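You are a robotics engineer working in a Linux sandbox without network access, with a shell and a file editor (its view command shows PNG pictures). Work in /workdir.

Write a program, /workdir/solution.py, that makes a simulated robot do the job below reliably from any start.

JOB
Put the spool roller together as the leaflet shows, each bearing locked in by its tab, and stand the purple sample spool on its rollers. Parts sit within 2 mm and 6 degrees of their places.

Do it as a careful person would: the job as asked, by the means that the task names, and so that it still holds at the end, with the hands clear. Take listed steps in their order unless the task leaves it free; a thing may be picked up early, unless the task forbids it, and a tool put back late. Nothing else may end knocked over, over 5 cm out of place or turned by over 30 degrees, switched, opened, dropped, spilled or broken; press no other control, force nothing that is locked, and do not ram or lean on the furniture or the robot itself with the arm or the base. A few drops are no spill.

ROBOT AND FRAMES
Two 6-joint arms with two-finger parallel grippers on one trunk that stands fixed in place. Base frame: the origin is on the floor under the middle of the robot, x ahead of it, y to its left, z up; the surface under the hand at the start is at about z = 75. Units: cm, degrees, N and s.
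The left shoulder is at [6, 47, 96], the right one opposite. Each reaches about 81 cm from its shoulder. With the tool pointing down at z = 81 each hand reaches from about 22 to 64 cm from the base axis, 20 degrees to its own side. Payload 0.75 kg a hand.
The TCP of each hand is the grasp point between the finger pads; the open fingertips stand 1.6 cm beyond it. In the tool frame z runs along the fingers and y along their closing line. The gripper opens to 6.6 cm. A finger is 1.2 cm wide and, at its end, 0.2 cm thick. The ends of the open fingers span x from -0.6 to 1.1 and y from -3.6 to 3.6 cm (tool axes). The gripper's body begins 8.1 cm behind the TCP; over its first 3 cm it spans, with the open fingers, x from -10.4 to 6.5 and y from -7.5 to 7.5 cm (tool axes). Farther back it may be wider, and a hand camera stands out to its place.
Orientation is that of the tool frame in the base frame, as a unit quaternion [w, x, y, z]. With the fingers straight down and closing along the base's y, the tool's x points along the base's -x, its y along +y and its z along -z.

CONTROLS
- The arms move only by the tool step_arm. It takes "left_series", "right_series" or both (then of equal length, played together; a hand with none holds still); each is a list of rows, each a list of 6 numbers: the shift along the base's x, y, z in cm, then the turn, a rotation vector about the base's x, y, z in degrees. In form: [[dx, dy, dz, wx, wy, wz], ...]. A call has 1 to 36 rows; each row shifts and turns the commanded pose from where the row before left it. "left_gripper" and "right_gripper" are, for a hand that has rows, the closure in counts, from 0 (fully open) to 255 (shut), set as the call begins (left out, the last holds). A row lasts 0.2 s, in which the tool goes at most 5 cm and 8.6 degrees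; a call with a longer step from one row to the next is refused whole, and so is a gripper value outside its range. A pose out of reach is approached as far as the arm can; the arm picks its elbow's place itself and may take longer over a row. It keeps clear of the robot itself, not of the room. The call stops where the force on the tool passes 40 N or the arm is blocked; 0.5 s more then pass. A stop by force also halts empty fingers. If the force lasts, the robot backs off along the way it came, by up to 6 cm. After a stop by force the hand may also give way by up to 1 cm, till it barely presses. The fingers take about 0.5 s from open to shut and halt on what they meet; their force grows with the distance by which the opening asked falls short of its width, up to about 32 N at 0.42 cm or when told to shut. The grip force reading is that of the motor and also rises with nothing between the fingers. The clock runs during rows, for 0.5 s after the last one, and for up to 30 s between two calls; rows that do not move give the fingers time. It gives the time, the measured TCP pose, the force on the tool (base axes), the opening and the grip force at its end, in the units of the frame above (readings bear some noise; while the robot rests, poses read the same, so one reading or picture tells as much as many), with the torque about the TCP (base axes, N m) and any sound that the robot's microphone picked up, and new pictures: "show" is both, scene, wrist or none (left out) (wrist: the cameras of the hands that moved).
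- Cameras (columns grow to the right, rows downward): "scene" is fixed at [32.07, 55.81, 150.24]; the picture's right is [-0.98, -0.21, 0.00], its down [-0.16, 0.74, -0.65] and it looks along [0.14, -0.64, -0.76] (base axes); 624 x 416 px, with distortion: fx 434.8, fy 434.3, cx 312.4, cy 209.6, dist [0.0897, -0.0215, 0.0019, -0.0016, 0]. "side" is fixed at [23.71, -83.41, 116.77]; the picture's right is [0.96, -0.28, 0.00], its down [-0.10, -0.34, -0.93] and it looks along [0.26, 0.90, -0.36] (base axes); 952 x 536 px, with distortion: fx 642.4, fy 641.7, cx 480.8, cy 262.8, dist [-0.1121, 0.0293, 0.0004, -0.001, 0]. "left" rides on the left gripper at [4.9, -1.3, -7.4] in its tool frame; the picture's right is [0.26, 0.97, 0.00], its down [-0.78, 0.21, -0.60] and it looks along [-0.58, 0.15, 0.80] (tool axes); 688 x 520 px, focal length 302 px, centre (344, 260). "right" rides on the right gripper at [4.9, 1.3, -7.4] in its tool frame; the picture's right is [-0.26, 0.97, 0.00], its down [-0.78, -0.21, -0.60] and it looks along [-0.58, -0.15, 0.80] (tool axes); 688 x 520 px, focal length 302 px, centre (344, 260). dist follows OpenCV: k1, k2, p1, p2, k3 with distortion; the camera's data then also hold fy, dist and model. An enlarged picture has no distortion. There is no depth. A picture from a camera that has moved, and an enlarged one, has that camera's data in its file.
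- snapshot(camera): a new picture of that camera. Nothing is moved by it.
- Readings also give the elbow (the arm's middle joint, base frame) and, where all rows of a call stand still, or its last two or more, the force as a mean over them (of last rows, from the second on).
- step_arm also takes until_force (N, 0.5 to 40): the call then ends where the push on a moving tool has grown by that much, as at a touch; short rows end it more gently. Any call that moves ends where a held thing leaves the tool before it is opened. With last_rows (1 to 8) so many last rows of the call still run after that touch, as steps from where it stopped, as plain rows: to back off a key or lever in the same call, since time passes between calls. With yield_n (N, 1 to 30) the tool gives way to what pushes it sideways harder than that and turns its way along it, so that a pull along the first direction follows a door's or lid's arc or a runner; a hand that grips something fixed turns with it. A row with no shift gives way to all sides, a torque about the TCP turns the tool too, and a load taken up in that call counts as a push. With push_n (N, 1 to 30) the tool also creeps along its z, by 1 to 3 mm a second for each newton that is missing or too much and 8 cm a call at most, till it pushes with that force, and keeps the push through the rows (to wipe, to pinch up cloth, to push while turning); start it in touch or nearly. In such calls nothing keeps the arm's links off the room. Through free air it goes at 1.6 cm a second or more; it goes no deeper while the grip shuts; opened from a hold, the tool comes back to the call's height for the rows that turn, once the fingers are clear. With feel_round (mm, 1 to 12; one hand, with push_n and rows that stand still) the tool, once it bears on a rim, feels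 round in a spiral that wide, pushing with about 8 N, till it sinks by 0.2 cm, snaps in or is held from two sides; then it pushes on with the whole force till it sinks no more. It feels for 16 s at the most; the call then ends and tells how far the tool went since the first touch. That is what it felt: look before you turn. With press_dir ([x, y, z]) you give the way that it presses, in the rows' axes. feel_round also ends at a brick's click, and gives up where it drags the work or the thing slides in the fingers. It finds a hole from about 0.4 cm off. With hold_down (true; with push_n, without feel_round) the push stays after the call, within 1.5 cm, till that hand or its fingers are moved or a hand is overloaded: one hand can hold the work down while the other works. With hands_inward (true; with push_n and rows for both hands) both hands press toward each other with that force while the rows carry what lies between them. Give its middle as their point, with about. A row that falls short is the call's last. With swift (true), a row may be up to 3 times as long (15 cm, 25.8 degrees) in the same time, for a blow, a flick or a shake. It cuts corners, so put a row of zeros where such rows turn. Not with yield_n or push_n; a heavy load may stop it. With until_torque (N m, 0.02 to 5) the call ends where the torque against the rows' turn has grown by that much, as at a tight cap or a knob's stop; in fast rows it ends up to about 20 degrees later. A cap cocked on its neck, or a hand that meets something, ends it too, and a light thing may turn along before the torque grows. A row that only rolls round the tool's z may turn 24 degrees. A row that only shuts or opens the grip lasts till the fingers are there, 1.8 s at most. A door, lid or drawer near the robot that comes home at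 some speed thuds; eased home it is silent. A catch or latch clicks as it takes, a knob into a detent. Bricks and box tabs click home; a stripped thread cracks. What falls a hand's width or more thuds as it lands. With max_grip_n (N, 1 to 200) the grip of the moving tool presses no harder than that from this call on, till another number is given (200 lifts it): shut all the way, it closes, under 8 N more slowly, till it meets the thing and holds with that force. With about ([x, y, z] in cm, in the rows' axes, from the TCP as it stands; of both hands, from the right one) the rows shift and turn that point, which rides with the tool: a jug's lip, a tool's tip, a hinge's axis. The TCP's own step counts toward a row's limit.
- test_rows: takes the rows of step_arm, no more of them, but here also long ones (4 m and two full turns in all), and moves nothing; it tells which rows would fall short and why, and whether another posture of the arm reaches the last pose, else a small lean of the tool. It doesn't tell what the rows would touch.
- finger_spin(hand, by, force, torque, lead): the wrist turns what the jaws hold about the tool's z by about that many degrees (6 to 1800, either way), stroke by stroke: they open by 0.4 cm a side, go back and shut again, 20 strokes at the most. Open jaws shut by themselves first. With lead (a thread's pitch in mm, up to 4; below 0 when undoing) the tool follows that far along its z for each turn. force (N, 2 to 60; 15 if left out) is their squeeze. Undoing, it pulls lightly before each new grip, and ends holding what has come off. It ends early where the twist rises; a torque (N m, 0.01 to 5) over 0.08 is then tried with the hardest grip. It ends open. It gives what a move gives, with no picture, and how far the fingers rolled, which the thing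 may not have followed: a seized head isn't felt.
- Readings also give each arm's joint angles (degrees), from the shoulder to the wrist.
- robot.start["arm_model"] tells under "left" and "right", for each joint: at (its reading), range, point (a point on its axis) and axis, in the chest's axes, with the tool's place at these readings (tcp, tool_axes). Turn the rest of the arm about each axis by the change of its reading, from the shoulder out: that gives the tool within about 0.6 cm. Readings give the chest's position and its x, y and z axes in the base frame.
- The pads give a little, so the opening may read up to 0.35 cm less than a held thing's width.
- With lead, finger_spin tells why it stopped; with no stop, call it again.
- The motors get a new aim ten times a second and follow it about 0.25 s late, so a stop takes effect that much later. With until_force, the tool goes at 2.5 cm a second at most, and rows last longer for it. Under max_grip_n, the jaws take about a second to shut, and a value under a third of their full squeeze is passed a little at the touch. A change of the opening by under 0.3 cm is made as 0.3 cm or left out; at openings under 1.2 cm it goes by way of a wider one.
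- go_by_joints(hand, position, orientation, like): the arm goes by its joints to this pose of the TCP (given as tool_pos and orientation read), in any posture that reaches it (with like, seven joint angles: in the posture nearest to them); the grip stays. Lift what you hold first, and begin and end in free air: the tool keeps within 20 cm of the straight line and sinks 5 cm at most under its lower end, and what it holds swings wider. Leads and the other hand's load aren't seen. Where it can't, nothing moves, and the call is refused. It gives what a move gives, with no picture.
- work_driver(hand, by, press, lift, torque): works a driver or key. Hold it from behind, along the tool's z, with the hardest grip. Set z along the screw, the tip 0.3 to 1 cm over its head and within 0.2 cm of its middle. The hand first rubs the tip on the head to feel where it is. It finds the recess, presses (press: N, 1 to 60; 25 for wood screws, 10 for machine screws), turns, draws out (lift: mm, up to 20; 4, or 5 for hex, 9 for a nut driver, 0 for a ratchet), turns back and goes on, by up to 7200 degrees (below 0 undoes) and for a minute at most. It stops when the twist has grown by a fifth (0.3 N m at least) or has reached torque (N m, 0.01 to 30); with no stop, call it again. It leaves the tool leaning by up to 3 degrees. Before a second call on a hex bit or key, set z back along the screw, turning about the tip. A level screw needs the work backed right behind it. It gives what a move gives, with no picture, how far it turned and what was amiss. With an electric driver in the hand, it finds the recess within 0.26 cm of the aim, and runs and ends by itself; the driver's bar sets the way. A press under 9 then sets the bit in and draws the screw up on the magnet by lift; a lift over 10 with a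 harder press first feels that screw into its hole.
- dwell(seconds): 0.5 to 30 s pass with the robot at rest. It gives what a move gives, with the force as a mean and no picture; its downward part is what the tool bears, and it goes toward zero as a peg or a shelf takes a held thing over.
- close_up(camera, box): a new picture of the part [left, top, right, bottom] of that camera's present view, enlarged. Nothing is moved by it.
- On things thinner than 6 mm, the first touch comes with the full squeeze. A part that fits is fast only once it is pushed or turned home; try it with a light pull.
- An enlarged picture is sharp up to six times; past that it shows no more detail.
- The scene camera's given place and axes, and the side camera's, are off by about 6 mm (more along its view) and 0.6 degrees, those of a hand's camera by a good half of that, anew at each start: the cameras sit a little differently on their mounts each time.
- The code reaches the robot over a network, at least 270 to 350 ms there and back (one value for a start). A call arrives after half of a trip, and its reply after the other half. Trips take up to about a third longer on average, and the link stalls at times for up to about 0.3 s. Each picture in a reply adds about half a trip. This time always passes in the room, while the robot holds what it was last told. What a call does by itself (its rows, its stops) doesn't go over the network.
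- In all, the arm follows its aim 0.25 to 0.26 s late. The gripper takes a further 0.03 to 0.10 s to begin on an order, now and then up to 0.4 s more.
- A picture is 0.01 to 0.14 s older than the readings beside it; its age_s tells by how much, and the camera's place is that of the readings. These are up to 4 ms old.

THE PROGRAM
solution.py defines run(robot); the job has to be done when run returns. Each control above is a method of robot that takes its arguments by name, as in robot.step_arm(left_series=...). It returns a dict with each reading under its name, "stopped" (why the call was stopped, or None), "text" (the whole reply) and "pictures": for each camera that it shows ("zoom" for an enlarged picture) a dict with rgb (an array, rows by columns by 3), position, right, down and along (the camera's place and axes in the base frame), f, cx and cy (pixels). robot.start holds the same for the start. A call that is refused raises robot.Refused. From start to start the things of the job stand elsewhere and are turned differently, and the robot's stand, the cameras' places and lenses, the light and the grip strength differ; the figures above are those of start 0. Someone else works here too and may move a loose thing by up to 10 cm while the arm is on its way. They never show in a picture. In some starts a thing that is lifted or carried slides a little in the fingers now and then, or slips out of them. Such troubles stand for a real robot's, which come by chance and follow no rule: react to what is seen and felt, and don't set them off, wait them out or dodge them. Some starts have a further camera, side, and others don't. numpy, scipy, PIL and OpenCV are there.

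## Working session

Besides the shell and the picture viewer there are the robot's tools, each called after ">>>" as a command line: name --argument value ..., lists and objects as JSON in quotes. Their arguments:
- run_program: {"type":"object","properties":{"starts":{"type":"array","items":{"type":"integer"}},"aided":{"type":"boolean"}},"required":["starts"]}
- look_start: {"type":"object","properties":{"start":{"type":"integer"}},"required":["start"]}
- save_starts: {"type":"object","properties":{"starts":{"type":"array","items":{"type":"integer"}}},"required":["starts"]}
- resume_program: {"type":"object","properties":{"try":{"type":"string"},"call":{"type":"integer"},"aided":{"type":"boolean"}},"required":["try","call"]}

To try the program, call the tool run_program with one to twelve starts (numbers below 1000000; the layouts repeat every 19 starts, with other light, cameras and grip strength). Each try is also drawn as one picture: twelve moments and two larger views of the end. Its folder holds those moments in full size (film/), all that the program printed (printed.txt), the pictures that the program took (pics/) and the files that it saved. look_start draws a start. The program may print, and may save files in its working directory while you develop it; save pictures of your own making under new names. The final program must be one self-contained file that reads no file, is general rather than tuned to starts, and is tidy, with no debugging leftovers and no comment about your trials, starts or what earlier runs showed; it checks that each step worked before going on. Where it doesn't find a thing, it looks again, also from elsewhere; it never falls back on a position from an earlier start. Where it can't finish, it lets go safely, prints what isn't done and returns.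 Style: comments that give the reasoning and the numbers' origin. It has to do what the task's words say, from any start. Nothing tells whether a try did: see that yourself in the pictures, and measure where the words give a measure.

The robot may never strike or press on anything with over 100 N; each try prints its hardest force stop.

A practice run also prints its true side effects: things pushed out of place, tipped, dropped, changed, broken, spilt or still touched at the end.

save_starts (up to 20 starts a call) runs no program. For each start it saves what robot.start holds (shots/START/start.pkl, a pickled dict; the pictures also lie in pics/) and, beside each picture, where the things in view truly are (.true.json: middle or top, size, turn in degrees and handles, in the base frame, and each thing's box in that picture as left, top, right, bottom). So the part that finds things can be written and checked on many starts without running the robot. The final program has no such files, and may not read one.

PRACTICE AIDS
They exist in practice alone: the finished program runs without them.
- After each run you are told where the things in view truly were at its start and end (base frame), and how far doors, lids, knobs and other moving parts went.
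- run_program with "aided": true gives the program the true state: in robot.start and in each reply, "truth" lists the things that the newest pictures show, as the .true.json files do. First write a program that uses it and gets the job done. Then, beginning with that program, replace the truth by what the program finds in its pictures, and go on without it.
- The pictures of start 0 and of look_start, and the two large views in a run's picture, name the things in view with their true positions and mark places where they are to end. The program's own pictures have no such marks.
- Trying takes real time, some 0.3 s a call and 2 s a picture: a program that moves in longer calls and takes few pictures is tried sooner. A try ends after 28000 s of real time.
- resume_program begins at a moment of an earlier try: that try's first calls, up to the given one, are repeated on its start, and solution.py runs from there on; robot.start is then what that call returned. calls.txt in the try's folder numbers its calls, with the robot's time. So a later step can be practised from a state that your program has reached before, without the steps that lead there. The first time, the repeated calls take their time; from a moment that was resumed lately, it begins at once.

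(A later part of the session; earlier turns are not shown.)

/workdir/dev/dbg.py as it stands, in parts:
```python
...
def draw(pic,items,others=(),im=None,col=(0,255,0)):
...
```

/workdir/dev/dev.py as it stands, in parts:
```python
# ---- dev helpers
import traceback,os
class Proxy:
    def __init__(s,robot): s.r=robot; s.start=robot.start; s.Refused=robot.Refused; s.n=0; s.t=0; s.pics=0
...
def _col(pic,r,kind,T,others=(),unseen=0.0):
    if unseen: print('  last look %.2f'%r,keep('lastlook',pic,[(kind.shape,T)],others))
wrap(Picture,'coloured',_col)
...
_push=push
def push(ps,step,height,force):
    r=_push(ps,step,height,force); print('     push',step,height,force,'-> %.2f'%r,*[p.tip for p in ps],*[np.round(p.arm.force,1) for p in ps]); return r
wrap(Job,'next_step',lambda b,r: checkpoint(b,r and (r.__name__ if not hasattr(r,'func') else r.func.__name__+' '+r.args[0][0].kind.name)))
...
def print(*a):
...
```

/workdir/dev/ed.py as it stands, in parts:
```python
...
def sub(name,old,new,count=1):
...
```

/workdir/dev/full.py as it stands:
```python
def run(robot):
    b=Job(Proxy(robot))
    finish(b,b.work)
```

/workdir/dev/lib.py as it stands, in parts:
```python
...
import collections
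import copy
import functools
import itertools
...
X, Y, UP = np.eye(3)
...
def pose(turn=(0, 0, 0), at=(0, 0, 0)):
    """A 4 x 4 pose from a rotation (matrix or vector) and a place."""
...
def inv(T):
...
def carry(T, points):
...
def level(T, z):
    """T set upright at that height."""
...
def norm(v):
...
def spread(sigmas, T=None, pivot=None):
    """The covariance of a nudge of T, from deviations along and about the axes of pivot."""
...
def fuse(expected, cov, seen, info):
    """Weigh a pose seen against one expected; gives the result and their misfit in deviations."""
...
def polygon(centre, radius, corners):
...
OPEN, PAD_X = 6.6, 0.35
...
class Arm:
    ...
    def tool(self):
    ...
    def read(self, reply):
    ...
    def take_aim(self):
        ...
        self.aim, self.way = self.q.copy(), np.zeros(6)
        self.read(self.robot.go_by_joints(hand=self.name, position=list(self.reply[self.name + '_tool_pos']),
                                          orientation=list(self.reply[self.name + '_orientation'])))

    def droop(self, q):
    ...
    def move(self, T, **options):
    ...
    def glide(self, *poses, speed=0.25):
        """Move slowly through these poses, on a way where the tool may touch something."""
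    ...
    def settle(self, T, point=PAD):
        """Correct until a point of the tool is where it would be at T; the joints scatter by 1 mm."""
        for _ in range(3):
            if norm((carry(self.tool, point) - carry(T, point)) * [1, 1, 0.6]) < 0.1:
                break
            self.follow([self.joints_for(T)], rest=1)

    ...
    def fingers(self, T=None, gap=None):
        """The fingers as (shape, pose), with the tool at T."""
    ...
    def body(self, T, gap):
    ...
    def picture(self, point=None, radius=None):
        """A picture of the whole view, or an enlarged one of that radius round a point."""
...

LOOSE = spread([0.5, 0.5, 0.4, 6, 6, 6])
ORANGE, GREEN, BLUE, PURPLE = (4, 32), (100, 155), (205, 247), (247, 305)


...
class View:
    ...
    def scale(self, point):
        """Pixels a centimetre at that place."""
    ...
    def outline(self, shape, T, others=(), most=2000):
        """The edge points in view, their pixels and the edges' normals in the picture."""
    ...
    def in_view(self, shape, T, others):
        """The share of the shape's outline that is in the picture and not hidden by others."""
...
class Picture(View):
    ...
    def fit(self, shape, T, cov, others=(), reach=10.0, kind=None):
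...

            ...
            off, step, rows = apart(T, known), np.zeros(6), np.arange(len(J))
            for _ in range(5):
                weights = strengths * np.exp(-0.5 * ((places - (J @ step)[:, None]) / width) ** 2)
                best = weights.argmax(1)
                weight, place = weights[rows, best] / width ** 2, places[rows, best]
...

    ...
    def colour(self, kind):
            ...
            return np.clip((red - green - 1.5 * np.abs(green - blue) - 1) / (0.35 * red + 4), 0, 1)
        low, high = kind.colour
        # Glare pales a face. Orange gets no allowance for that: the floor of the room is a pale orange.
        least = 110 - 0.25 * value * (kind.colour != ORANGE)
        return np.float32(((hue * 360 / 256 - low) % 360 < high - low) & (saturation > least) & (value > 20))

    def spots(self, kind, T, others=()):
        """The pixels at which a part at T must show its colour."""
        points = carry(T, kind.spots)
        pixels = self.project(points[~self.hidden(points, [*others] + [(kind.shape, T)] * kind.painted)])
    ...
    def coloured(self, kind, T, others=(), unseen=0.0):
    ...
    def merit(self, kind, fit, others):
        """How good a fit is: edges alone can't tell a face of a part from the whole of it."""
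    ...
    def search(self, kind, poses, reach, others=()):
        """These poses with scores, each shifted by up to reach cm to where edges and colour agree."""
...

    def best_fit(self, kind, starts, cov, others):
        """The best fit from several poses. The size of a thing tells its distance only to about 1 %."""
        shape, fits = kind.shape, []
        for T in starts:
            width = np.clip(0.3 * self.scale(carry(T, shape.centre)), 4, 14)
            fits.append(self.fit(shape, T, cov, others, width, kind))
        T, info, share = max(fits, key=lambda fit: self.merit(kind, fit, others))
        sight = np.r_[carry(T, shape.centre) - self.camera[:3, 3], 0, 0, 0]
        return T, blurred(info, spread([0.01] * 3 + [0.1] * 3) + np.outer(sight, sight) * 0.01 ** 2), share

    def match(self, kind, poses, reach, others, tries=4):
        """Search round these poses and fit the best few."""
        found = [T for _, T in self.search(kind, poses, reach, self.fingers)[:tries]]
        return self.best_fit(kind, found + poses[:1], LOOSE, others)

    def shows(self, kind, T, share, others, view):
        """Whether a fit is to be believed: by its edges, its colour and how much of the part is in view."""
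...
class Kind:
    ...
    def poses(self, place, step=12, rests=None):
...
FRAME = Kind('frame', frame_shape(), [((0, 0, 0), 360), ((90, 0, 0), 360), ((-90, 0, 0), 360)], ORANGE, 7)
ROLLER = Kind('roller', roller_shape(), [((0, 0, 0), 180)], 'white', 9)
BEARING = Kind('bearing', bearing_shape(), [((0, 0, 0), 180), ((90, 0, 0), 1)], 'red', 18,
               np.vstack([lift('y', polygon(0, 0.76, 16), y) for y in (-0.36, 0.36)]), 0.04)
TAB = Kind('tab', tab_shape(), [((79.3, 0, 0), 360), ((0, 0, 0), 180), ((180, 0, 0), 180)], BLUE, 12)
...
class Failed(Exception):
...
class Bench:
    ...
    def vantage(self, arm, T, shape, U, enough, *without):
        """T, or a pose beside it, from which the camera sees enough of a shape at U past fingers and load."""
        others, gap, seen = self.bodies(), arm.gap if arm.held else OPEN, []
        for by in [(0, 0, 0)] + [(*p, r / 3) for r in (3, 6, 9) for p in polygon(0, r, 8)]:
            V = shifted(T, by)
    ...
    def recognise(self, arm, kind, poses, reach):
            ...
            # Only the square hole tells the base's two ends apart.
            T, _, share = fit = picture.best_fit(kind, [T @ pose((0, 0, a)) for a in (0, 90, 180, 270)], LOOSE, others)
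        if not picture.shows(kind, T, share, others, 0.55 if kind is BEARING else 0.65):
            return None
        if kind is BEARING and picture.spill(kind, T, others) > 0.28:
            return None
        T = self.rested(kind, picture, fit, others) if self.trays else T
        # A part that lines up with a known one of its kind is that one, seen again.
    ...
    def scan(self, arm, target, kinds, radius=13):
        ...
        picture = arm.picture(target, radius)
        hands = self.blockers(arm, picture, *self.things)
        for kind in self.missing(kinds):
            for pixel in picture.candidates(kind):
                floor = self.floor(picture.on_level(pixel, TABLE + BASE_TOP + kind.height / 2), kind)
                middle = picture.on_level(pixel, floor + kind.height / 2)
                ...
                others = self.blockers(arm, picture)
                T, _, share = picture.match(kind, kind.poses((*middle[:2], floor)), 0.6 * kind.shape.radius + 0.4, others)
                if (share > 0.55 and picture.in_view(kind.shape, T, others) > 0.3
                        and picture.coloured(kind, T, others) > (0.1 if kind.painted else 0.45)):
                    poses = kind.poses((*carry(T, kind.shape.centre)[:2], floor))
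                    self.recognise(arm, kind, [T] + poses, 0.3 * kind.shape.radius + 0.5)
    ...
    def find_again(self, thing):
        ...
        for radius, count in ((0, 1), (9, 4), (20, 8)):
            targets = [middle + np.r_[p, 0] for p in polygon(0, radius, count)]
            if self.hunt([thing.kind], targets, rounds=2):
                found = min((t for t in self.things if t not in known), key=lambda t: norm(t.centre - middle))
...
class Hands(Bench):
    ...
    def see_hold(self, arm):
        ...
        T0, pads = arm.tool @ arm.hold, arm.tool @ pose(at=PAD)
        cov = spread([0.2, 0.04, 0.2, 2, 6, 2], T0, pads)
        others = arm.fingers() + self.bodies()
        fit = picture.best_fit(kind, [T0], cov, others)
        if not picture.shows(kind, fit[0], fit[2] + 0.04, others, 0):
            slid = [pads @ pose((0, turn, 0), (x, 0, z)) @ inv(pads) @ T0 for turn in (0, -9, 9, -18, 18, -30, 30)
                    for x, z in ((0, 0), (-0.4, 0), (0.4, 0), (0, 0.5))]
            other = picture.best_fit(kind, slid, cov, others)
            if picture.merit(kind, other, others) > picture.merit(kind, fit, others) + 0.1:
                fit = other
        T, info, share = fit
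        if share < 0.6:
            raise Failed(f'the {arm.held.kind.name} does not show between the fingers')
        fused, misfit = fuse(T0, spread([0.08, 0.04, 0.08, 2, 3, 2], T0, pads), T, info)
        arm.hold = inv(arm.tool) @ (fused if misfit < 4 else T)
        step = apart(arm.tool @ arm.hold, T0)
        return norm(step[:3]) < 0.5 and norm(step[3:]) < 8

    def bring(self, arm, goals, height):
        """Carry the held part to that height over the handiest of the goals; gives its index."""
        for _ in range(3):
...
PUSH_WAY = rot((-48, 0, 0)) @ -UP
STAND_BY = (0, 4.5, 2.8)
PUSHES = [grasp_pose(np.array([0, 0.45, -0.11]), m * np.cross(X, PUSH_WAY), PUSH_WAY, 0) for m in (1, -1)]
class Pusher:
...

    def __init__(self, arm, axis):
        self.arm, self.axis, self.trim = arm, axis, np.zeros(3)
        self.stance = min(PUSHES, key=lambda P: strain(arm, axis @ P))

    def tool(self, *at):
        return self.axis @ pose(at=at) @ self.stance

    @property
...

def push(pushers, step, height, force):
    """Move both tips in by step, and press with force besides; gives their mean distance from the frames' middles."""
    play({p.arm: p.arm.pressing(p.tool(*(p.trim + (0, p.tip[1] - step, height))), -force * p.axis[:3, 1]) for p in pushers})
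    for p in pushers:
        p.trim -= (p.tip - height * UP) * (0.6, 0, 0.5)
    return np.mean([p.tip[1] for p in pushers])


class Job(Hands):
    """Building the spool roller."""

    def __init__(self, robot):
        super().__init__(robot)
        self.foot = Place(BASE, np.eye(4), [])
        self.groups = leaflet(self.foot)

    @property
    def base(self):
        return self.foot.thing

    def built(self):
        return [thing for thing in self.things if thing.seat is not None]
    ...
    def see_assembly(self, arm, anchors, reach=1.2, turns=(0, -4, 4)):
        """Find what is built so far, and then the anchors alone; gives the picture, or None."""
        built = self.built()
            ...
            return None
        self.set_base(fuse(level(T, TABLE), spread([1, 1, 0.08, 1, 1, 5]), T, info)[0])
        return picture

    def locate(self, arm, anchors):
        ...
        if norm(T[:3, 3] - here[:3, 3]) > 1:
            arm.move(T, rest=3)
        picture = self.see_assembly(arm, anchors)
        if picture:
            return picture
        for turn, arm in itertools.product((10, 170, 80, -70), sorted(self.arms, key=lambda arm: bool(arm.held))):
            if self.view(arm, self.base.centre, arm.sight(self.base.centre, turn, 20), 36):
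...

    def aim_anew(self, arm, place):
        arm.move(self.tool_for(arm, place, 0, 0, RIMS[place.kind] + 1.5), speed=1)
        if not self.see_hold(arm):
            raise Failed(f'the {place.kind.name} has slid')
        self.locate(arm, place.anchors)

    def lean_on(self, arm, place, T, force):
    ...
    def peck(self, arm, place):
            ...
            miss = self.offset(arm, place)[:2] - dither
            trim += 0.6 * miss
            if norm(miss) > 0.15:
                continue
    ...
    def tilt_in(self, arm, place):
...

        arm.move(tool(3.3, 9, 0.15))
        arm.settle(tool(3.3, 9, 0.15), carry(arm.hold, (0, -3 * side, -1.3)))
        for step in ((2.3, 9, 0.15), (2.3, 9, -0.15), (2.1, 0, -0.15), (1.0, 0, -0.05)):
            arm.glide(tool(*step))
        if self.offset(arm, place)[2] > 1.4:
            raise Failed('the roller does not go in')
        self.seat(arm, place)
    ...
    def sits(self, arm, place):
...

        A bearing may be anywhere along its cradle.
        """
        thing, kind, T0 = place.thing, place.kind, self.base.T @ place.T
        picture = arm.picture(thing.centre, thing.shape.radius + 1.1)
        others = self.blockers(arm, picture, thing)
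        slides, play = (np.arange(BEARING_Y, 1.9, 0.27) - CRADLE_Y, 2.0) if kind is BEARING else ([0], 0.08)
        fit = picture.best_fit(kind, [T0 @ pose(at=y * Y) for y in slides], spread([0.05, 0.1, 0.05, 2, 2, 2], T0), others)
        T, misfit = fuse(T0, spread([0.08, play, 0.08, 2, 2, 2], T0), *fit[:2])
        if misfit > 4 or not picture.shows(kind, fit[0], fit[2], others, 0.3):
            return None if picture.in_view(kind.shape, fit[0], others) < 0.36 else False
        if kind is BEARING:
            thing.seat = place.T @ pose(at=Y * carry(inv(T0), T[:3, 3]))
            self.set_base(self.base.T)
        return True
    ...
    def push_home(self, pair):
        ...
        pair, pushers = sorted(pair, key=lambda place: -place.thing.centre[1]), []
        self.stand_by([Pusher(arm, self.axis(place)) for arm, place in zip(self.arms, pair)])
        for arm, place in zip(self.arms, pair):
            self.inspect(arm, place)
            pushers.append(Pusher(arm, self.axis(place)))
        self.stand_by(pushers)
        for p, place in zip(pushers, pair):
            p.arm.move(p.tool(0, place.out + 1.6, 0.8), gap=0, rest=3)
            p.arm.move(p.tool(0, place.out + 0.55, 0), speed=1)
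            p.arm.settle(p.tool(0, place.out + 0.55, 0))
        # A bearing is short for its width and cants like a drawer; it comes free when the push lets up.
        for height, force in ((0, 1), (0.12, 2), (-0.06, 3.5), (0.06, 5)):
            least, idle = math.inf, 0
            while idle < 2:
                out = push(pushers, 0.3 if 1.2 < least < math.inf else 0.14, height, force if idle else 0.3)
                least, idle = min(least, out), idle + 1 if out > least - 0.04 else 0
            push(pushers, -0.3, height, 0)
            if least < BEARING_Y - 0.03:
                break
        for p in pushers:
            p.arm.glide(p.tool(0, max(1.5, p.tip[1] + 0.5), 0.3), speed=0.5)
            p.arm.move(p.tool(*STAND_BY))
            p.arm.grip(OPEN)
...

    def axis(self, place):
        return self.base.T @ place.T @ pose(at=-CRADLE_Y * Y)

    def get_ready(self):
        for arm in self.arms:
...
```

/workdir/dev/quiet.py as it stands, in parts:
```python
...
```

```bash
cd /workdir/dev; cat ed.py; cat > x.py <<'EOF'
from ed import sub
# 1 floor
sub('40','''        low, high = kind.colour
        # Glare pales a face. Orange gets no allowance for that: the floor of the room is a pale orange.
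        least = 110 - 0.25 * value * (kind.colour != ORANGE)
        return np.float32(((hue * 360 / 256 - low) % 360 < high - low) & (saturation > least) & (value > 20))
''','''        low, high = kind.colour
        hued = ((hue * 360 / 256 - low) % 360 < high - low) & (value > 20)
        if kind.colour == ORANGE:
            # The floor of the room is orange too, but paler.
            return np.float32(hued * np.clip((saturation - 150) / 40, 0, 1))
        # Glare pales a face, so a bright one needs less saturation.
        return np.float32(hued & (saturation > 110 - 0.25 * value))
''')
sub('70','''        hands = self.blockers(arm, picture, *self.things)
''','''        hands = self.blockers(arm, picture, *self.things)
        # The trays are found by the frames, which stand upright in their holders till they are taken.
        rests = None if self.trays else 1
''')
sub('70','''picture.match(kind, kind.poses((*middle[:2], floor)), 0.6''','''picture.match(kind, kind.poses((*middle[:2], floor), 12, rests), 0.6''')
sub('70','''poses = kind.poses((*carry(T, kind.shape.centre)[:2], floor))''','''poses = kind.poses((*carry(T, kind.shape.centre)[:2], floor), 12, rests)''')
sub('70','''        if kind is BEARING and picture.spill(kind, T, others) > 0.28:
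            return None
''','''        # The floor of the room can pass for a seal or a frame, but its colour does not end at the outline.
        spill = picture.spill(kind, T, others)
        if (kind is BEARING and spill > 0.28) or (kind is FRAME and spill > 0.2 and share < 0.85):
            return None
''')
sub('70','''            targets = [middle + np.r_[p, 0] for p in polygon(0, radius, count)]
''','''            targets = [np.maximum(middle + np.r_[p, 0], (self.front() + 4, -99, 0)) for p in polygon(0, radius, count)]
''')
sub('30','''        self.read(self.robot.go_by_joints(hand=self.name, position=list(self.reply[self.name + '_tool_pos']),
                                          orientation=list(self.reply[self.name + '_orientation'])))
''','''        with contextlib.suppress(self.robot.Refused):
            self.read(self.robot.go_by_joints(hand=self.name, position=list(self.reply[self.name + '_tool_pos']),
                                              orientation=list(self.reply[self.name + '_orientation'])))
''')
sub('10','import copy\n','import contextlib\nimport copy\n')
# 3 firm fits
sub('40','''LOOSE = spread([0.5, 0.5, 0.4, 6, 6, 6])
''','''LOOSE = spread([0.5, 0.5, 0.4, 6, 6, 6])
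RESTING = spread([0.5, 0.5, 0.1, 0.1, 0.1, 6])
''')
sub('40','''    def best_fit(self, kind, starts, cov, others):
        """The best fit from several poses. The size of a thing tells its distance only to about 1 %."""
        shape, fits = kind.shape, []
        for T in starts:
            width = np.clip(0.3 * self.scale(carry(T, shape.centre)), 4, 14)
            fits.append(self.fit(shape, T, cov, others, width, kind))
        T, info, share = max(fits, key=lambda fit: self.merit(kind, fit, others))
''','''    def best_fit(self, kind, starts, covs, others):
        """The best fit from several poses, under each of covs: the firmest first, and that has the benefit of the doubt.

        The size of a thing tells its distance only to about 1 %.
        """
        shape, fits = kind.shape, []
        for T, (rank, cov) in itertools.product(starts, enumerate(covs)):
            fit = self.fit(shape, T, cov, others, np.clip(0.3 * self.scale(carry(T, shape.centre)), 4, 14), kind)
            fits.append((self.merit(kind, fit, others) - 0.05 * rank, fit))
        T, info, share = max(fits, key=lambda f: f[0])[1]
''')
sub('40','found + poses[:1], LOOSE, others)','found + poses[:1], (RESTING, LOOSE), others)')
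sub('70','(0, 90, 180, 270)], LOOSE, others)','(0, 90, 180, 270)], [LOOSE], others)')
sub('70','''        others, gap, seen = self.bodies(), arm.gap if arm.held else OPEN, []
''','''        other, gap, seen = self.other(arm), arm.gap if arm.held else OPEN, []
        others = self.bodies() + other.body(other.tool, other.gap)
''')
EOF
python3 x.py; grep -n "best_fit" src/*; cat thold.py
```

```text
import sys
def sub(name,old,new,count=1):
    import glob
    p,=glob.glob(f'/workdir/dev/src/{name}*.py') if name[0].isdigit() else [f'/workdir/dev/{name}']
    s=open(p).read()
    assert s.count(old)>=1,(name,old[:70])
    assert count==0 or s.count(old)==count,(name,s.count(old),old[:70])
    open(p,'w').write(s.replace(old,new))
src/40_vision.py:221:    def best_fit(self, kind, starts, covs, others):
src/40_vision.py:237:        return self.best_fit(kind, found + poses[:1], (RESTING, LOOSE), others)
src/70_cell.py:152:            T, _, share = fit = picture.best_fit(kind, [T @ pose((0, 0, a)) for a in (0, 90, 180, 270)], [LOOSE], others)
src/85_hands.py:77:        fit = picture.best_fit(kind, [T0], cov, others)
src/85_hands.py:81:            other = picture.best_fit(kind, slid, cov, others)
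src/90_job.py:85:        T, info, share = picture.best_fit(part, [T], spread([0.2, 0.2, 0.2, 2, 2, 2]),
src/90_job.py:244:        fit = picture.best_fit(kind, [T0 @ pose(at=y * Y) for y in slides], spread([0.05, 0.1, 0.05, 2, 2, 2], T0), others)
exec(open('/workdir/dev/ld.py').read())
import multiprocessing as mp
S=pickle.load(open('holds.pkl','rb'))
def setup(s):
    b=load(s['run'],s['cp']); arm=getattr(b,s['arm']); kind=KINDS[s['kind']]
    arm.held=b.loose(kind)[0] if b.loose(kind) else Thing(kind,np.eye(4)); arm.hold=s['hold']
    p=pic(arm,s['run'],picno(s['run'],s['n']),s['gap']); arm.picture=lambda *a: p
    return b,arm,p
def one(a):
    s,turn,dz=a; b,arm,p=setup(s)
    pads=pose(at=PAD); arm.hold=pose(at=(0,0,dz))@pads@pose((0,turn,0))@inv(pads)@s['hold']
    try: r=b.see_hold(arm)
    except Failed: return None
    d=apart(arm.hold,s['hold']); return d
if __name__=='__main__':
    kinds=sys.argv[1].split(','); cases=eval(sys.argv[2]); lim=float(sys.argv[3]) if len(sys.argv)>3 else 3
    with mp.Pool(2) as P:
      for turn,dz in cases:
        SS=[s for s in S if s['kind'] in kinds]
        R_=P.map(one,[(s,turn,dz) for s in SS])
        bad=[(s,d) for s,d in zip(SS,R_) if d is None or norm(d[3:]*([1,0,1] if s['kind'] in('bearing','spool') else 1))>lim or norm(d[:3])>.35]
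        D=np.array([d for d in R_ if d is not None])
        print('turn',turn,'dz',dz,'n',len(SS),'bad',len(bad),'median abs',np.median(np.abs(D),0))
        for s,d in bad[:14 if (turn,dz)==(0,0) else 4]: print('    ',s['run'],s['n'],s['kind'],'L %.0f'%angle(s['hold'][:3,2],-UP),'cam %.0f'%angle(s['hold'][:3,2],(4.55,0,-9)),'gap',s['gap'],d)
```

```bash
cd /workdir/runs; grep -h "sits.*spool" 02*/log.txt | sed 's/  */ /g; s/\[ /[/g' | cut -c1-150; echo; grep -h "sits.*bearing" 022_start7[678]/log.txt | sed 's/  */ /g; s/\[ /[/g' | cut -c1-150 | head -40
```

```text
 sits 667 right spool True [-0.03 0.02 -0.1 0.22 -0. 0.19] sp 0.00 sh 0.97 vw 0.82 col 0.65 p138_sits
 sits 855 right spool False [0.01 -0.15 -0.04 -2.32 0. 1.04] sp 0.00 sh 0.62 vw 0.91 col 0.69 p174_sits
 sits 861 left spool True [-0.02 -0.26 -0.07 0.23 -0. 0.03] sp 0.00 sh 0.97 vw 0.95 col 0.89 p176_sits
 sits 736 right spool True [-0.03 -0.21 -0.04 -0.04 -0. 0.01] sp 0.00 sh 0.98 vw 0.75 col 0.68 p146_sits
 sits 906 right spool False [-0.02 -0.1 -0.03 3.32 -0. 0.67] sp 0.00 sh 0.54 vw 0.77 col 0.72 p166_sits
 sits 910 right spool True [0.01 -0.17 0.08 5. 0. 0.23] sp 0.00 sh 0.99 vw 0.99 col 0.73 p168_sits
 sits 873 right spool True [0.01 0. -0.02 0.62 -0. 0.02] sp 0.00 sh 0.97 vw 0.91 col 0.85 p179_sits
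 sits 971 right spool True [0.03 -0.09 -0.06 -0.22 0. 0.03] sp 0.00 sh 0.97 vw 0.98 col 0.64 p205_sits
 sits 704 right spool True [0.02 0.21 -0.04 0.08 0. 0.05] sp 0.00 sh 0.96 vw 0.84 col 0.81 p133_sits
 sits 770 right spool True [0.01 -0. -0.04 0.36 0. -0.32] sp 0.00 sh 0.98 vw 0.80 col 0.87 p159_sits

 sits 301 right bearing True [0.01 0.22 -0.06 -0.34 -0. 0.87] out 1.71 sp 0.71 sh 0.79 vw 1.00 col 1.00 p062_sits
 sits 330 left bearing True [-0.02 0.07 -0. -0.73 0. -0.32] out 1.52 sp 0.60 sh 0.83 vw 0.91 col 1.00 p068_sits
 sits 334 left bearing True [-0.04 0.09 0.01 -0.51 0. -0.4 ] out 1.53 sp 0.63 sh 0.82 vw 0.93 col 1.00 p070_sits
 sits 336 right bearing True [-0.01 0.24 -0.05 -0.43 -0. 1.09] out 1.71 sp 0.69 sh 0.84 vw 0.98 col 1.00 p072_sits
 sits 381 left bearing True [-0.01 -1.32 -0.02 -0.54 -0. 0.02] out 0.14 sp 0.79 sh 0.91 vw 0.60 col 1.00 p074_sits
 sits 383 right bearing True [-0. -1.29 -0.01 -0.4 -0. 0.02] out 0.17 sp 0.71 sh 0.89 vw 0.59 col 1.00 p076_sits
 sits 410 left bearing True [-0.01 0.22 -0.04 -0.57 0. -0.88] out 1.69 sp 0.60 sh 0.81 vw 1.00 col 1.00 p082_sits
 sits 439 right bearing True [0.01 0.05 0.02 -0.91 -0. -0.29] out 1.49 sp 0.70 sh 0.83 vw 0.93 col 1.00 p088_sits
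 sits 443 left bearing True [-0.01 0.24 -0. 0.14 0. -0.08] out 1.69 sp 0.57 sh 0.88 vw 1.00 col 1.00 p090_sits
 sits 445 right bearing True [0.01 0.07 0.03 -0.11 -0. -0.77] out 1.50 sp 0.68 sh 0.83 vw 0.98 col 1.00 p092_sits
 sits 496 left bearing True [-0.01 -1.21 0.07 -0.01 0.01 -1.45] out 0.20 sp 0.77 sh 0.77 vw 0.83 col 1.00 p094_sits
 sits 500 right bearing True [-0.01 -1.31 -0.03 -0.35 -0. -0.29] out 0.15 sp 0.72 sh 0.86 vw 0.58 col 1.00 p096_sits
 sits 504 left bearing True [-0.02 -1.33 -0.05 -1.03 -0. -0.26] out 0.16 sp 0.59 sh 0.91 vw 0.57 col 1.00 p098_sits
 sits 508 right bearing True [-0.01 -1.29 -0.02 -0.39 0. 0.38] out 0.17 sp 0.66 sh 0.92 vw 0.59 col 1.00 p100_sits
 sits 298 left bearing True [-0.01 0.06 -0.01 -0.49 0. -0.23] out 1.52 sp 0.77 sh 0.82 vw 0.91 col 1.00 p067_sits
 sits 331 right bearing True [-0.01 -0.03 0.01 -0.64 0. 0.12] out 1.41 sp 0.80 sh 0.84 vw 0.91 col 1.00 p073_sits
 sits 335 left bearing True [-0. 0.04 -0.02 -0.4 -0. 0.05] out 1.50 sp 0.82 sh 0.81 vw 0.89 col 1.00 p075_sits
 sits 337 right bearing True [0. -0.03 0.01 -0.36 0. -0.43] out 1.41 sp 0.79 sh 0.86 vw 0.91 col 1.00 p077_sits
 sits 380 right bearing True [-0.01 -1.3 -0.03 -0.23 -0. -0.11] out 0.17 sp 0.81 sh 0.91 vw 0.58 col 1.00 p079_sits
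 sits 382 left bearing True [-0.02 -1.29 -0.01 -0.43 0. 0.06] out 0.16 sp 0.88 sh 0.94 vw 0.62 col 1.00 p081_sits
 sits 414 left bearing True [-0.01 0.04 0. -0.88 -0. 0.02] out 1.49 sp 0.76 sh 0.85 vw 0.91 col 1.00 p088_sits
 sits 446 right bearing True [0.01 -0.07 -0.04 -0.38 0. -0.38] out 1.40 sp 0.81 sh 0.83 vw 0.91 col 1.00 p094_sits
 sits 450 left bearing True [-0.02 0.03 -0. -0.72 0. -0.07] out 1.48 sp 0.80 sh 0.84 vw 0.91 col 1.00 p096_sits
 sits 452 right bearing True [0.01 -0.07 -0.02 -0.38 0. -0.13] out 1.39 sp 0.80 sh 0.86 vw 0.91 col 1.00 p098_sits
 sits 493 right bearing True [-0.02 -1.29 -0.04 -0.08 0. 0.41] out 0.19 sp 0.89 sh 0.89 vw 0.54 col 1.00 p100_sits
 sits 495 left bearing True [0.02 -1.19 -0.04 -0.22 0. 0.21] out 0.29 sp 0.90 sh 0.93 vw 0.59 col 1.00 p102_sits
 sits 497 right bearing True [-0.01 -1.32 -0.04 -0.33 -0. -0.03] out 0.15 sp 0.82 sh 0.90 vw 0.53 col 1.00 p104_sits
 sits 499 left bearing True [0.02 -1.31 -0.01 -0.53 0. -0.12] out 0.15 sp 0.81 sh 0.89 vw 0.56 col 1.00 p106_sits
 sits 503 left bearing True [-0.02 -1.17 -0.01 -0.58 0. 0.35] out 0.28 sp 0.86 sh 0.92 vw 0.67 col 1.00 p108_sits
 sits 505 right bearing True [-0.01 -1.27 -0.02 -0.05 -0. -0.39] out 0.20 sp 0.79 sh 0.95 vw 0.60 col 1.00 p110_sits
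 sits 531 right bearing True [-0.01 -1.28 -0.01 -0.02 -0. -0.29] out 0.18 sp 0.82 sh 0.91 vw 0.58 col 1.00 p112_sits
 sits 533 left bearing True [-0.01 -1.3 -0.01 -0.5 -0. 0.06] out 0.16 sp 0.82 sh 0.91 vw 0.58 col 1.00 p114_sits
 sits 537 right bearing True [-0. -1.31 -0.02 -0.33 -0. -0.28] out 0.15 sp 0.77 sh 0.86 vw 0.57 col 1.00 p116_sits
 sits 541 left bearing True [0.04 -1.2 0.09 0.02 -0.01 1.18] out 0.20 sp 0.90 sh 0.79 vw 0.83 col 1.00 p118_sits
 sits 316 left bearing True [0. 0.01 0.01 -0.72 0. 1. ] out 1.45 sp 0.75 sh 0.84 vw 0.91 col 1.00 p073_sits
 sits 348 right bearing True [-0.02 0.01 -0.05 -0.24 0. -0.25] out 1.50 sp 0.76 sh 0.83 vw 0.91 col 1.00 p079_sits
 sits 352 left bearing True [-0.02 0.02 0.04 -0.44 -0. 0.76] out 1.44 sp 0.73 sh 0.87 vw 0.96 col 1.00 p081_sits
 sits 354 right bearing True [-0.03 0.02 -0.03 -0.41 -0. -0.03] out 1.50 sp 0.75 sh 0.88 vw 0.91 col 1.00 p083_sits
 sits 399 left bearing False [-0.01 -0.97 -0.03 1.91 0. 4.51] out 1.44 sp 0.64 sh 0.54 vw 0.70 col 1.00 p085_sits
 sits 403 left bearing False [0. -0.95 -0.05 5.77 -0.01 11.14] out 1.44 sp 0.71 sh 0.72 vw 0.76 col 1.00 p087_sits
```

```bash
cd /workdir/runs; python3 - <<'EOF'
import re,glob
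for d in sorted(glob.glob('022_*')):
    L=open(d+'/log.txt').read().split('\n')
    for i,l in enumerate(L):
        if l.startswith('  corner_in'):
            rows=[];j=i+1
            while L[j].startswith('     '): rows.append([float(v) for v in re.search(r'\[(.*?)\]',L[j]).group(1).split()]); j+=1
            res=L[j][:40].strip()
            hold=[x for x in L[max(0,i-8):i] if x.startswith('  hold')]
            ln=re.search(r'lean (\d+)',hold[-1]).group(1) if hold else '?'
            tk=[x for x in L[:i] if x.startswith(' take')][-1]; w=re.search(r'w (\S+)',tk).group(1)
            s=1 if rows[0][4]>0 else -1
            if 'not go in' in res or int(ln)>35:
                print(d[9:],l.split()[1],'L',ln,w,'|'.join('%.2f %.2f %.2f'%(r[0]*s,r[1],r[2]) for r in rows),'yaw %.1f'%(rows[-1][5]*s),res[14:] if 'Try' in res else 'ok')
EOF
```

```text
76 602 L 49 2.20 -0.45 0.20 2.21|-0.53 -0.16 2.20|0.04 -0.25 2.21|0.14 -0.09 1.85|0.08 -0.03 1.53|0.00 0.12 1.03 yaw 0.2 ok
76 659 L 61 2.20 -0.69 0.34 2.13|-0.48 -0.12 2.08|0.05 -0.21 2.16|0.11 -0.22 2.03|0.10 -0.25 2.09|-0.20 -0.31 2.07 yaw 0.3 the tab does not go in
76 674 L 61 2.20 -0.64 0.47 2.01|-0.47 -0.10 2.07|0.07 -0.18 2.02|0.14 -0.23 1.99|0.08 -0.28 2.13|-0.15 -0.32 2.14 yaw 0.2 the tab does not go in
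76 686 L 61 2.20 -0.65 0.32 2.13|-0.54 -0.17 2.08|0.04 -0.21 2.11|0.06 -0.28 2.01|0.01 -0.31 2.15|-0.15 -0.33 2.13 yaw 0.3 the tab does not go in
76 721 L 49 2.20 -0.53 0.28 2.12|-0.76 -0.09 2.16|-0.15 -0.11 2.14|-0.11 -0.11 1.96|0.02 -0.04 1.75|-0.08 0.09 1.02 yaw 0.2 ok
76 777 L 60 2.20 -0.77 0.36 2.01|-0.49 -0.18 2.20|0.09 -0.20 2.18|0.07 -0.26 1.96|0.06 -0.27 2.10|-0.08 -0.27 2.10 yaw 0.2 the tab does not go in
76 789 L 61 2.20 -0.79 0.45 1.99|-0.49 -0.11 2.06|0.09 -0.18 2.09|0.13 -0.24 2.01|0.10 -0.25 2.12|-0.30 -0.30 2.13 yaw 0.0 the tab does not go in
76 801 L 61 2.20 -0.68 0.40 1.97|-0.59 -0.14 2.15|0.10 -0.22 2.19|0.14 -0.23 2.00|0.02 -0.26 2.13|-0.12 -0.27 2.15 yaw 0.1 the tab does not go in
76 838 L 50 2.20 -0.57 0.23 2.02|-0.44 -0.11 2.06|0.07 -0.15 2.10|0.09 -0.19 2.05|0.07 -0.22 2.17|-0.19 -0.36 2.17 yaw 0.5 the tab does not go in
77 697 L 61 2.20 -0.55 0.12 2.47|-0.61 -0.13 2.28|0.18 -0.16 2.29|0.15 -0.15 2.04|0.46 -0.16 2.19|0.49 -0.26 2.17 yaw 0.6 the tab does not go in
77 712 L 61 2.20 -0.47 0.11 2.30|-0.55 -0.09 2.24|0.14 -0.17 2.28|0.07 -0.13 2.04|0.51 -0.06 2.14|0.55 -0.14 2.12 yaw 0.2 the tab does not go in
77 750 L 51 2.20 -0.69 0.14 2.26|-0.71 -0.17 2.18|0.03 -0.18 2.21|0.04 -0.19 1.90|0.08 -0.14 1.68|0.02 -0.11 1.00 yaw -0.0 ok
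79 628 L 51 2.20 -0.43 0.26 2.12|-0.70 -0.18 2.12|0.08 -0.17 2.30|0.13 -0.23 2.05|0.18 -0.15 1.84|0.14 -0.15 1.20 yaw 0.2 ok
82 702 L 60 2.20 -0.70 0.29 2.11|-0.72 -0.11 2.13|-0.10 -0.21 2.33|-0.09 -0.28 2.16|-0.10 -0.30 2.29|-0.26 -0.38 2.27 yaw 0.3 the tab does not go in
82 716 L 61 2.20 -0.80 0.23 2.34|-0.70 -0.25 2.35|-0.15 -0.28 2.20|-0.10 -0.44 2.20|-0.11 -0.44 2.28|-0.29 -0.55 2.27 yaw 0.2 the tab does not go in
82 730 L 62 2.20 -0.68 0.17 2.11|-0.73 -0.22 2.46 yaw -0.1 the tab does not find the
82 763 L 49 2.20 -0.57 0.31 2.03|-0.33 -0.19 1.94|0.02 -0.13 2.28|0.07 -0.30 2.10|0.06 -0.28 1.69|-0.14 -0.26 1.38 yaw 0.1 ok
84 898 L 50 2.20 -0.61 0.23 2.16|-0.69 -0.14 2.16|-0.05 -0.13 2.11|0.01 -0.18 1.98|-0.00 -0.18 1.75|-0.04 -0.09 1.19 yaw 0.2 ok
86 567 L 25 2.20 -0.65 0.40 2.04|-0.69 0.18 2.09|0.07 0.06 1.95|0.33 -0.05 2.01|0.47 -0.11 1.98|0.53 -0.30 1.97 yaw 0.5 the tab does not go in
86 678 L 50 2.20 -0.40 0.13 2.39|-0.86 -0.16 2.23|-0.03 -0.19 2.21|0.04 -0.13 1.79|0.05 -0.03 1.46|0.07 -0.19 1.16 yaw -0.2 ok
86 716 L 50 2.20 -0.53 0.14 2.38|-0.82 -0.10 2.07|-0.10 -0.11 2.24|-0.09 -0.11 1.88|-0.00 -0.11 1.61|-0.11 0.15 0.85 yaw 0.1 ok
87 611 L 40 2.20 -0.70 0.25 2.12|-0.73 -0.06 2.08|-0.05 -0.10 2.20|-0.04 -0.09 1.93|0.02 -0.08 1.65|-0.09 0.04 0.98 yaw -0.1 ok
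87 676 L 50 2.20 -0.62 0.19 2.12|-0.35 -0.16 2.03|-0.07 -0.18 2.20|0.06 -0.25 2.17|0.10 -0.25 1.89|-0.07 -0.06 1.28 yaw -0.1 ok
```

```bash
cd /workdir/dev; cat > x.py <<'EOF'
from ed import sub
# 4 hold
sub('85','''        cov = spread([0.2, 0.04, 0.2, 2, 6, 2], T0, pads)
        others = arm.fingers() + self.bodies()
        fit = picture.best_fit(kind, [T0], cov, others)
        if not picture.shows(kind, fit[0], fit[2] + 0.04, others, 0):
            slid = [pads @ pose((0, turn, 0), (x, 0, z)) @ inv(pads) @ T0 for turn in (0, -9, 9, -18, 18, -30, 30)
                    for x, z in ((0, 0), (-0.4, 0), (0.4, 0), (0, 0.5))]
            other = picture.best_fit(kind, slid, cov, others)
            if picture.merit(kind, other, others) > picture.merit(kind, fit, others) + 0.1:
                fit = other
        T, info, share = fit
        if share < 0.6:
            raise Failed(f'the {arm.held.kind.name} does not show between the fingers')
        fused, misfit = fuse(T0, spread([0.08, 0.04, 0.08, 2, 3, 2], T0, pads), T, info)
''','''        others = arm.fingers() + self.bodies()
        # The camera looks along a tab and can't tell how it is turned; that is known from when it was taken.
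        play = np.array([2, 6, 2]) * (0.02 if kind is TAB else 1)

        def fit_from(turns, shifts):
            starts = [pads @ pose((0, turn, 0), (x, 0, z)) @ inv(pads) @ T0 for turn in turns for x, z in shifts]
            return picture.best_fit(kind, starts, [spread([0.2, 0.04, 0.2, *play], T0, pads)], others)

        fit = fit_from([0], [(0, 0)] + [(-0.15, 0), (0.15, 0)] * (kind is TAB))
        if kind is not TAB and not picture.shows(kind, fit[0], fit[2] + 0.04, others, 0):
            slid = fit_from((0, -9, 9, -18, 18, -30, 30), ((0, 0), (-0.4, 0), (0.4, 0), (0, 0.5)))
            if picture.merit(kind, slid, others) > picture.merit(kind, fit, others) + 0.1:
                fit = slid
        T, info, share = fit
        if share < (0.45 if kind is TAB else 0.6) or picture.coloured(kind, T, others, 1.0) < 0.3 * (not kind.painted):
            raise Failed(f'the {kind.name} does not show between the fingers')
        fused, misfit = fuse(T0, spread([0.08, 0.04, 0.08, *play * (1, 0.5, 1)], T0, pads), T, info)
''')
# 2, 3 locate
sub('90','''        T, info, share = picture.best_fit(part, [T], spread([0.2, 0.2, 0.2, 2, 2, 2]),
                                          self.blockers(arm, picture, *(place.thing for place in anchors)))
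''','''        # The base lies flat, but a frame sways in its slot.
        start, sway = (level(T, T[2, 3]), 0.2) if part.name == 'base' else (T, 2)
        T, info, share = picture.best_fit(part, [start], [spread([0.2, 0.2, 0.2, sway, sway, 2])],
                                          self.blockers(arm, picture, *(place.thing for place in anchors)))
''')
sub('90','''            arm.move(T, rest=3)
        picture = self.see_assembly(arm, anchors)
        if picture:
            return picture
''','''            self.travel(arm, T, alone=False)
        if self.see_assembly(arm, anchors):
            return
''')
sub('90','''then the anchors alone; gives the picture, or None."""''','''then the anchors alone; gives whether both show."""''')
sub('90','''        if share < 0.6:
            return None
''','''        if share < 0.6:
            return False
''',2)
sub('90','''T, info)[0])
        return picture
''','''T, info)[0])
        return True
''')
sub('90','''    def aim_anew(self, arm, place):
        arm.move(self.tool_for(arm, place, 0, 0, RIMS[place.kind] + 1.5), speed=1)
        if not self.see_hold(arm):
            raise Failed(f'the {place.kind.name} has slid')
        self.locate(arm, place.anchors)
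''','''    def line_up(self, arm, place):
        """See where the place is now, and hover over it."""
        self.locate(arm, place.anchors)
        T = self.tool_for(arm, place, 0, 0, RIMS[place.kind] + 2)
        if norm(T[:3, 3] - arm.tool[:3, 3]) > 1:
            self.travel(arm, T)

    def aim_anew(self, arm, place):
        arm.move(self.tool_for(arm, place, 0, 0, RIMS[place.kind] + 2), speed=1)
        if not self.see_hold(arm):
            raise Failed(f'the {place.kind.name} has slid')
        self.line_up(arm, place)
''')
sub('90','''        self.locate(arm, place.anchors)
        {ROLLER''','''        self.line_up(arm, place)
        {ROLLER''')
sub('90','''            trim += 0.6 * miss
''','''            if norm(miss) > 0.6:
                raise Failed(f'the {place.kind.name} is held off its place')
            trim += 0.6 * miss
''')
# 6 roller
sub('90','''        arm.move(tool(3.3, 9, 0.15))
        arm.settle(tool(3.3, 9, 0.15), carry(arm.hold, (0, -3 * side, -1.3)))
        for step in ((2.3, 9, 0.15), (2.3, 9, -0.15), (2.1, 0, -0.15), (1.0, 0, -0.05)):
            arm.glide(tool(*step))
        if self.offset(arm, place)[2] > 1.4:
''','''        arm.move(tool(3.3, 12, 0.15))
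        arm.settle(tool(3.3, 12, 0.15), carry(arm.hold, (0, -3 * side, -1.3)))
        for step in ((2.1, 12, 0.15), (2.05, 12, -0.2), (1.9, 0, -0.15), (1.0, 0, -0.05)):
            arm.glide(tool(*step))
        if self.offset(arm, place)[2] > 2.3:
''')
# 7 cradle
sub('90','''        for _ in range(3):
            x, out, z = self.offset(arm, place) - y * Y
            if abs(out) < 0.08 and z < 0.15:''','''        for _ in range(5):
            x, out, z = self.offset(arm, place) - y * Y
            if abs(out) < 0.1 and z < 0.15:''')
# 7, 8 sits
sub('90','''
        A bearing may be anywhere along its cradle.
        """''','''
        A bearing may be anywhere along its cradle, and canted. The spool has play between the
        rollers' flanges, but leans only where it stands on one of them.
        """''')
sub('90','''        slides, play = (np.arange(BEARING_Y, 1.9, 0.27) - CRADLE_Y, 2.0) if kind is BEARING else ([0], 0.08)
        fit = picture.best_fit(kind, [T0 @ pose(at=y * Y) for y in slides], spread([0.05, 0.1, 0.05, 2, 2, 2], T0), others)
        T, misfit = fuse(T0, spread([0.08, play, 0.08, 2, 2, 2], T0), *fit[:2])
        if misfit > 4 or not picture.shows(kind, fit[0], fit[2], others, 0.3):
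            return None if picture.in_view(kind.shape, fit[0], others) < 0.36 else False
        if kind is BEARING:
            thing.seat = place.T @ pose(at=Y * carry(inv(T0), T[:3, 3]))
''','''        starts, play, cant = [np.eye(4)], 0.08, 2
        if kind is BEARING:
            starts, play, cant = [pose(at=(y - CRADLE_Y) * Y) for y in np.arange(BEARING_Y, 1.9, 0.27)], 2, 8
            starts += [pose((x, 0, z), (0.5 - CRADLE_Y) * Y) for x, z in polygon(0, 13, 8)]
        elif kind is SPOOL:
            starts, play, cant = [pose(at=y * Y) for y in (-0.2, 0, 0.2)], 0.15, 0.6
        fit = picture.best_fit(kind, [T0 @ T for T in starts], [spread([0.05, 0.1, 0.05, 3, 3, 3], T0)], others)
        T, misfit = fuse(T0, spread([0.08, play, 0.08, cant, cant, cant], T0), *fit[:2])
        if misfit > 4 or not picture.shows(kind, fit[0], fit[2], others, 0.3):
            return None if picture.in_view(kind.shape, fit[0], others) < 0.36 else False
        if kind is BEARING:
            thing.seat = inv(self.base.T) @ T
''')
# 7 push
sub('90','''    def __init__(self, arm, axis):
        self.arm, self.axis, self.trim = arm, axis, np.zeros(3)
        self.stance = min(PUSHES, key=lambda P: strain(arm, axis @ P))
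''','''    def __init__(self, arm, place, base):
        self.arm, self.axis = arm, base @ place.T @ pose(at=-CRADLE_Y * Y)
        self.stance = min(PUSHES, key=lambda P: strain(arm, self.axis @ P))
        self.out, self.trim, self.spot = place.out, np.zeros(3), np.zeros(3)
        self.proud = -(inv(place.T) @ place.thing.seat)[:3, 1] * (1, 0, 1)

    def choose_spot(self, height, righting):
        """Push at that height, and toward the side of a canted bearing that stands proud; cradle and rails set the limits."""
        self.spot = np.clip(height * UP + righting * self.proud, (-0.2, 0, -0.45), (0.2, 0, 0.5))
''')
sub('90','''    def tool(self, *at):
        return self.axis @ pose(at=at) @ self.stance
''','''    def tool(self, out, up=0.0):
        return self.axis @ pose(at=self.spot + self.trim + (0, out, up)) @ self.stance
''')
sub('90','''def push(pushers, step, height, force):''','''def push(pushers, step, force):''')
sub('90','''p.tool(*(p.trim + (0, p.tip[1] - step, height)))''','''p.tool(p.tip[1] - step)''')
sub('90','''        p.trim -= (p.tip - height * UP) * (0.6, 0, 0.5)''','''        p.trim -= (p.tip - p.spot) * (0.6, 0, 0.5)''')
sub('90','STAND_BY = (0, 4.5, 2.8)','STAND_BY = (4.5, 2.8)')
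sub('90','''        self.stand_by([Pusher(arm, self.axis(place)) for arm, place in zip(self.arms, pair)])''','''        self.stand_by([Pusher(arm, place, self.base.T) for arm, place in zip(self.arms, pair)])''')
sub('90','''Pusher(arm, self.axis(place)))''','''Pusher(arm, place, self.base.T))''')
sub('90','''        for p, place in zip(pushers, pair):
            p.arm.move(p.tool(0, place.out + 1.6, 0.8), gap=0, rest=3)
            p.arm.move(p.tool(0, place.out + 0.55, 0), speed=1)
            p.arm.settle(p.tool(0, place.out + 0.55, 0))
        # A bearing is short for its width and cants like a drawer; it comes free when the push lets up.
        for height, force in ((0, 1), (0.12, 2), (-0.06, 3.5), (0.06, 5)):
            least, idle = math.inf, 0
            while idle < 2:
                out = push(pushers, 0.3 if 1.2 < least < math.inf else 0.14, height, force if idle else 0.3)
                least, idle = min(least, out), idle + 1 if out > least - 0.04 else 0
            push(pushers, -0.3, height, 0)
            if least < BEARING_Y - 0.03:
                break
        for p in pushers:
            p.arm.glide(p.tool(0, max(1.5, p.tip[1] + 0.5), 0.3), speed=0.5)
''','''        for p in pushers:
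            p.choose_spot(*PUSH_ROUNDS[0][:2])
            p.arm.move(p.tool(p.out + 1.6, 1.0), gap=0, rest=3)
            p.arm.move(p.tool(p.out + 0.6), speed=1)
            p.arm.settle(p.tool(p.out + 0.6))
        for height, righting, force in PUSH_ROUNDS:
            least, idle = math.inf, 0
            for p in pushers:
                p.choose_spot(height, righting)
            while idle < 2:
                out = push(pushers, 0.3 if 1.2 < least < math.inf else 0.14, force if idle else 0.3)
                least, idle = min(least, out), idle + 1 if out > least - 0.04 else 0
            push(pushers, -0.3, 0)
            if least < BEARING_Y - 0.03:
                break
        for p in pushers:
            p.arm.glide(p.tool(max(1.5, p.tip[1] + 0.5), 0.4), speed=0.5)
''')
sub('90','''    def axis(self, place):
        return self.base.T @ place.T @ pose(at=-CRADLE_Y * Y)

''','')
sub('90','''STAND_BY = ''','''# A bearing is short for its width: pushed at its middle it tips over, and then binds like a drawer.
# So it is pushed low, and in rounds, as it comes free when the push lets up: (height, righting, force).
PUSH_ROUNDS = ((-0.3, 3, 1), (-0.45, 3, 2), (0, 0, 2), (-0.3, 0, 4))
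STAND_BY = ''')
sub('dev.py','''def push(ps,step,height,force):
    r=_push(ps,step,height,force); print('     push',step,height,force,''','''def push(ps,step,force):
    r=_push(ps,step,force); print('     push',step,force,''')
sub('dev.py',"    if unseen: print('  last look","    if unseen and sys._getframe(2).f_code.co_name=='take': print('  last look")
sub('dev.py',"import traceback,os","import traceback,os,sys")
EOF
python3 x.py; ./build.sh dbg.py quiet.py dev.py full.py; python3 lint.py; timeout 550 python3 thold.py tab,frame,roller,guide "[(0,0)]"
```

```text
undefined set()
attrs set()
unused ['run'] []
turn 0 dz 0 n 141 bad 4 median abs [0.05 0.02 0.03 0.03 0.09 0.03]
     021_start75 745 tab L 50 cam 23 gap 2.1 [ 0.26 -0.12 -0.4   0.   -0.03  0.02]
     022_start85 495 tab L 0 cam 27 gap 2.08 [ 0.01  0.02 -0.49 -0.02  0.01  0.01]
     022_start87 251 roller L 27 cam 45 gap 1.65 [ 0.12  0.01  0.41  0.05 -0.17  0.17]
     022_start87 640 tab L 0 cam 27 gap 2.07 [ 0.35 -0.01 -0.14  0.03  0.28 -0.01]
```

```bash
cd /workdir/dev; cat vh.py; cat > e18.py <<'EOF'
exec(open('thold.py').read().split("if __name__")[0])
ims=[]
for run,n in (('021_start75',745),('022_start85',495),('022_start87',640),('022_start87',251)):
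    s,=[s for s in S if s['run']==run and s['n']==n]
    b,arm,p=setup(s); T0=arm.tool@arm.hold; k=arm.held.kind; b.see_hold(arm); T=arm.tool@arm.hold
    o=arm.fingers()
    for U in (T0,T):
        f=p.fit(k.shape,U,spread([.001]*6),o,2,k); print(run,n,'share %.2f merit %.2f'%(f[2],p.merit(k,f,o)))
        ims.append(draw(p,[(k.shape,U)],o))
cv2.imwrite('/tmp/h.png',cv2.resize(np.vstack([np.hstack(ims[0::2]),np.hstack(ims[1::2])]),None,fx=.7,fy=.7,interpolation=cv2.INTER_AREA))
EOF
python3 e18.py
```

```text
from thold import *
import thold
ims=[]
SS=[s for s in S if s['kind']=='tab']
pick=[s for s in SS if (s['run'][-2:],s['n']) in eval(sys.argv[1])]
for s in pick:
    b,arm,p=setup(s)
    im=draw(p,[(TAB.shape,arm.tool@s['hold'])],arm.fingers())
    cv2.putText(im,'%s %d'%(s['run'][-2:],s['n']),(5,20),0,.7,(0,255,255),2); ims.append(im[60:480,60:640])
while len(ims)%3: ims.append(0*ims[0])
cv2.imwrite('/tmp/m.png',np.vstack([np.hstack(ims[i:i+3]) for i in range(0,len(ims),3)]))
021_start75 745 share 0.52 merit 0.68
021_start75 745 share 0.54 merit 0.73
022_start85 495 share 0.41 merit 0.63
022_start85 495 share 0.76 merit 1.01
022_start87 640 share 0.20 merit 0.25
022_start87 640 share 0.73 merit 1.02
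022_start87 251 share 0.30 merit 0.33
022_start87 251 share 0.89 merit 0.94
```

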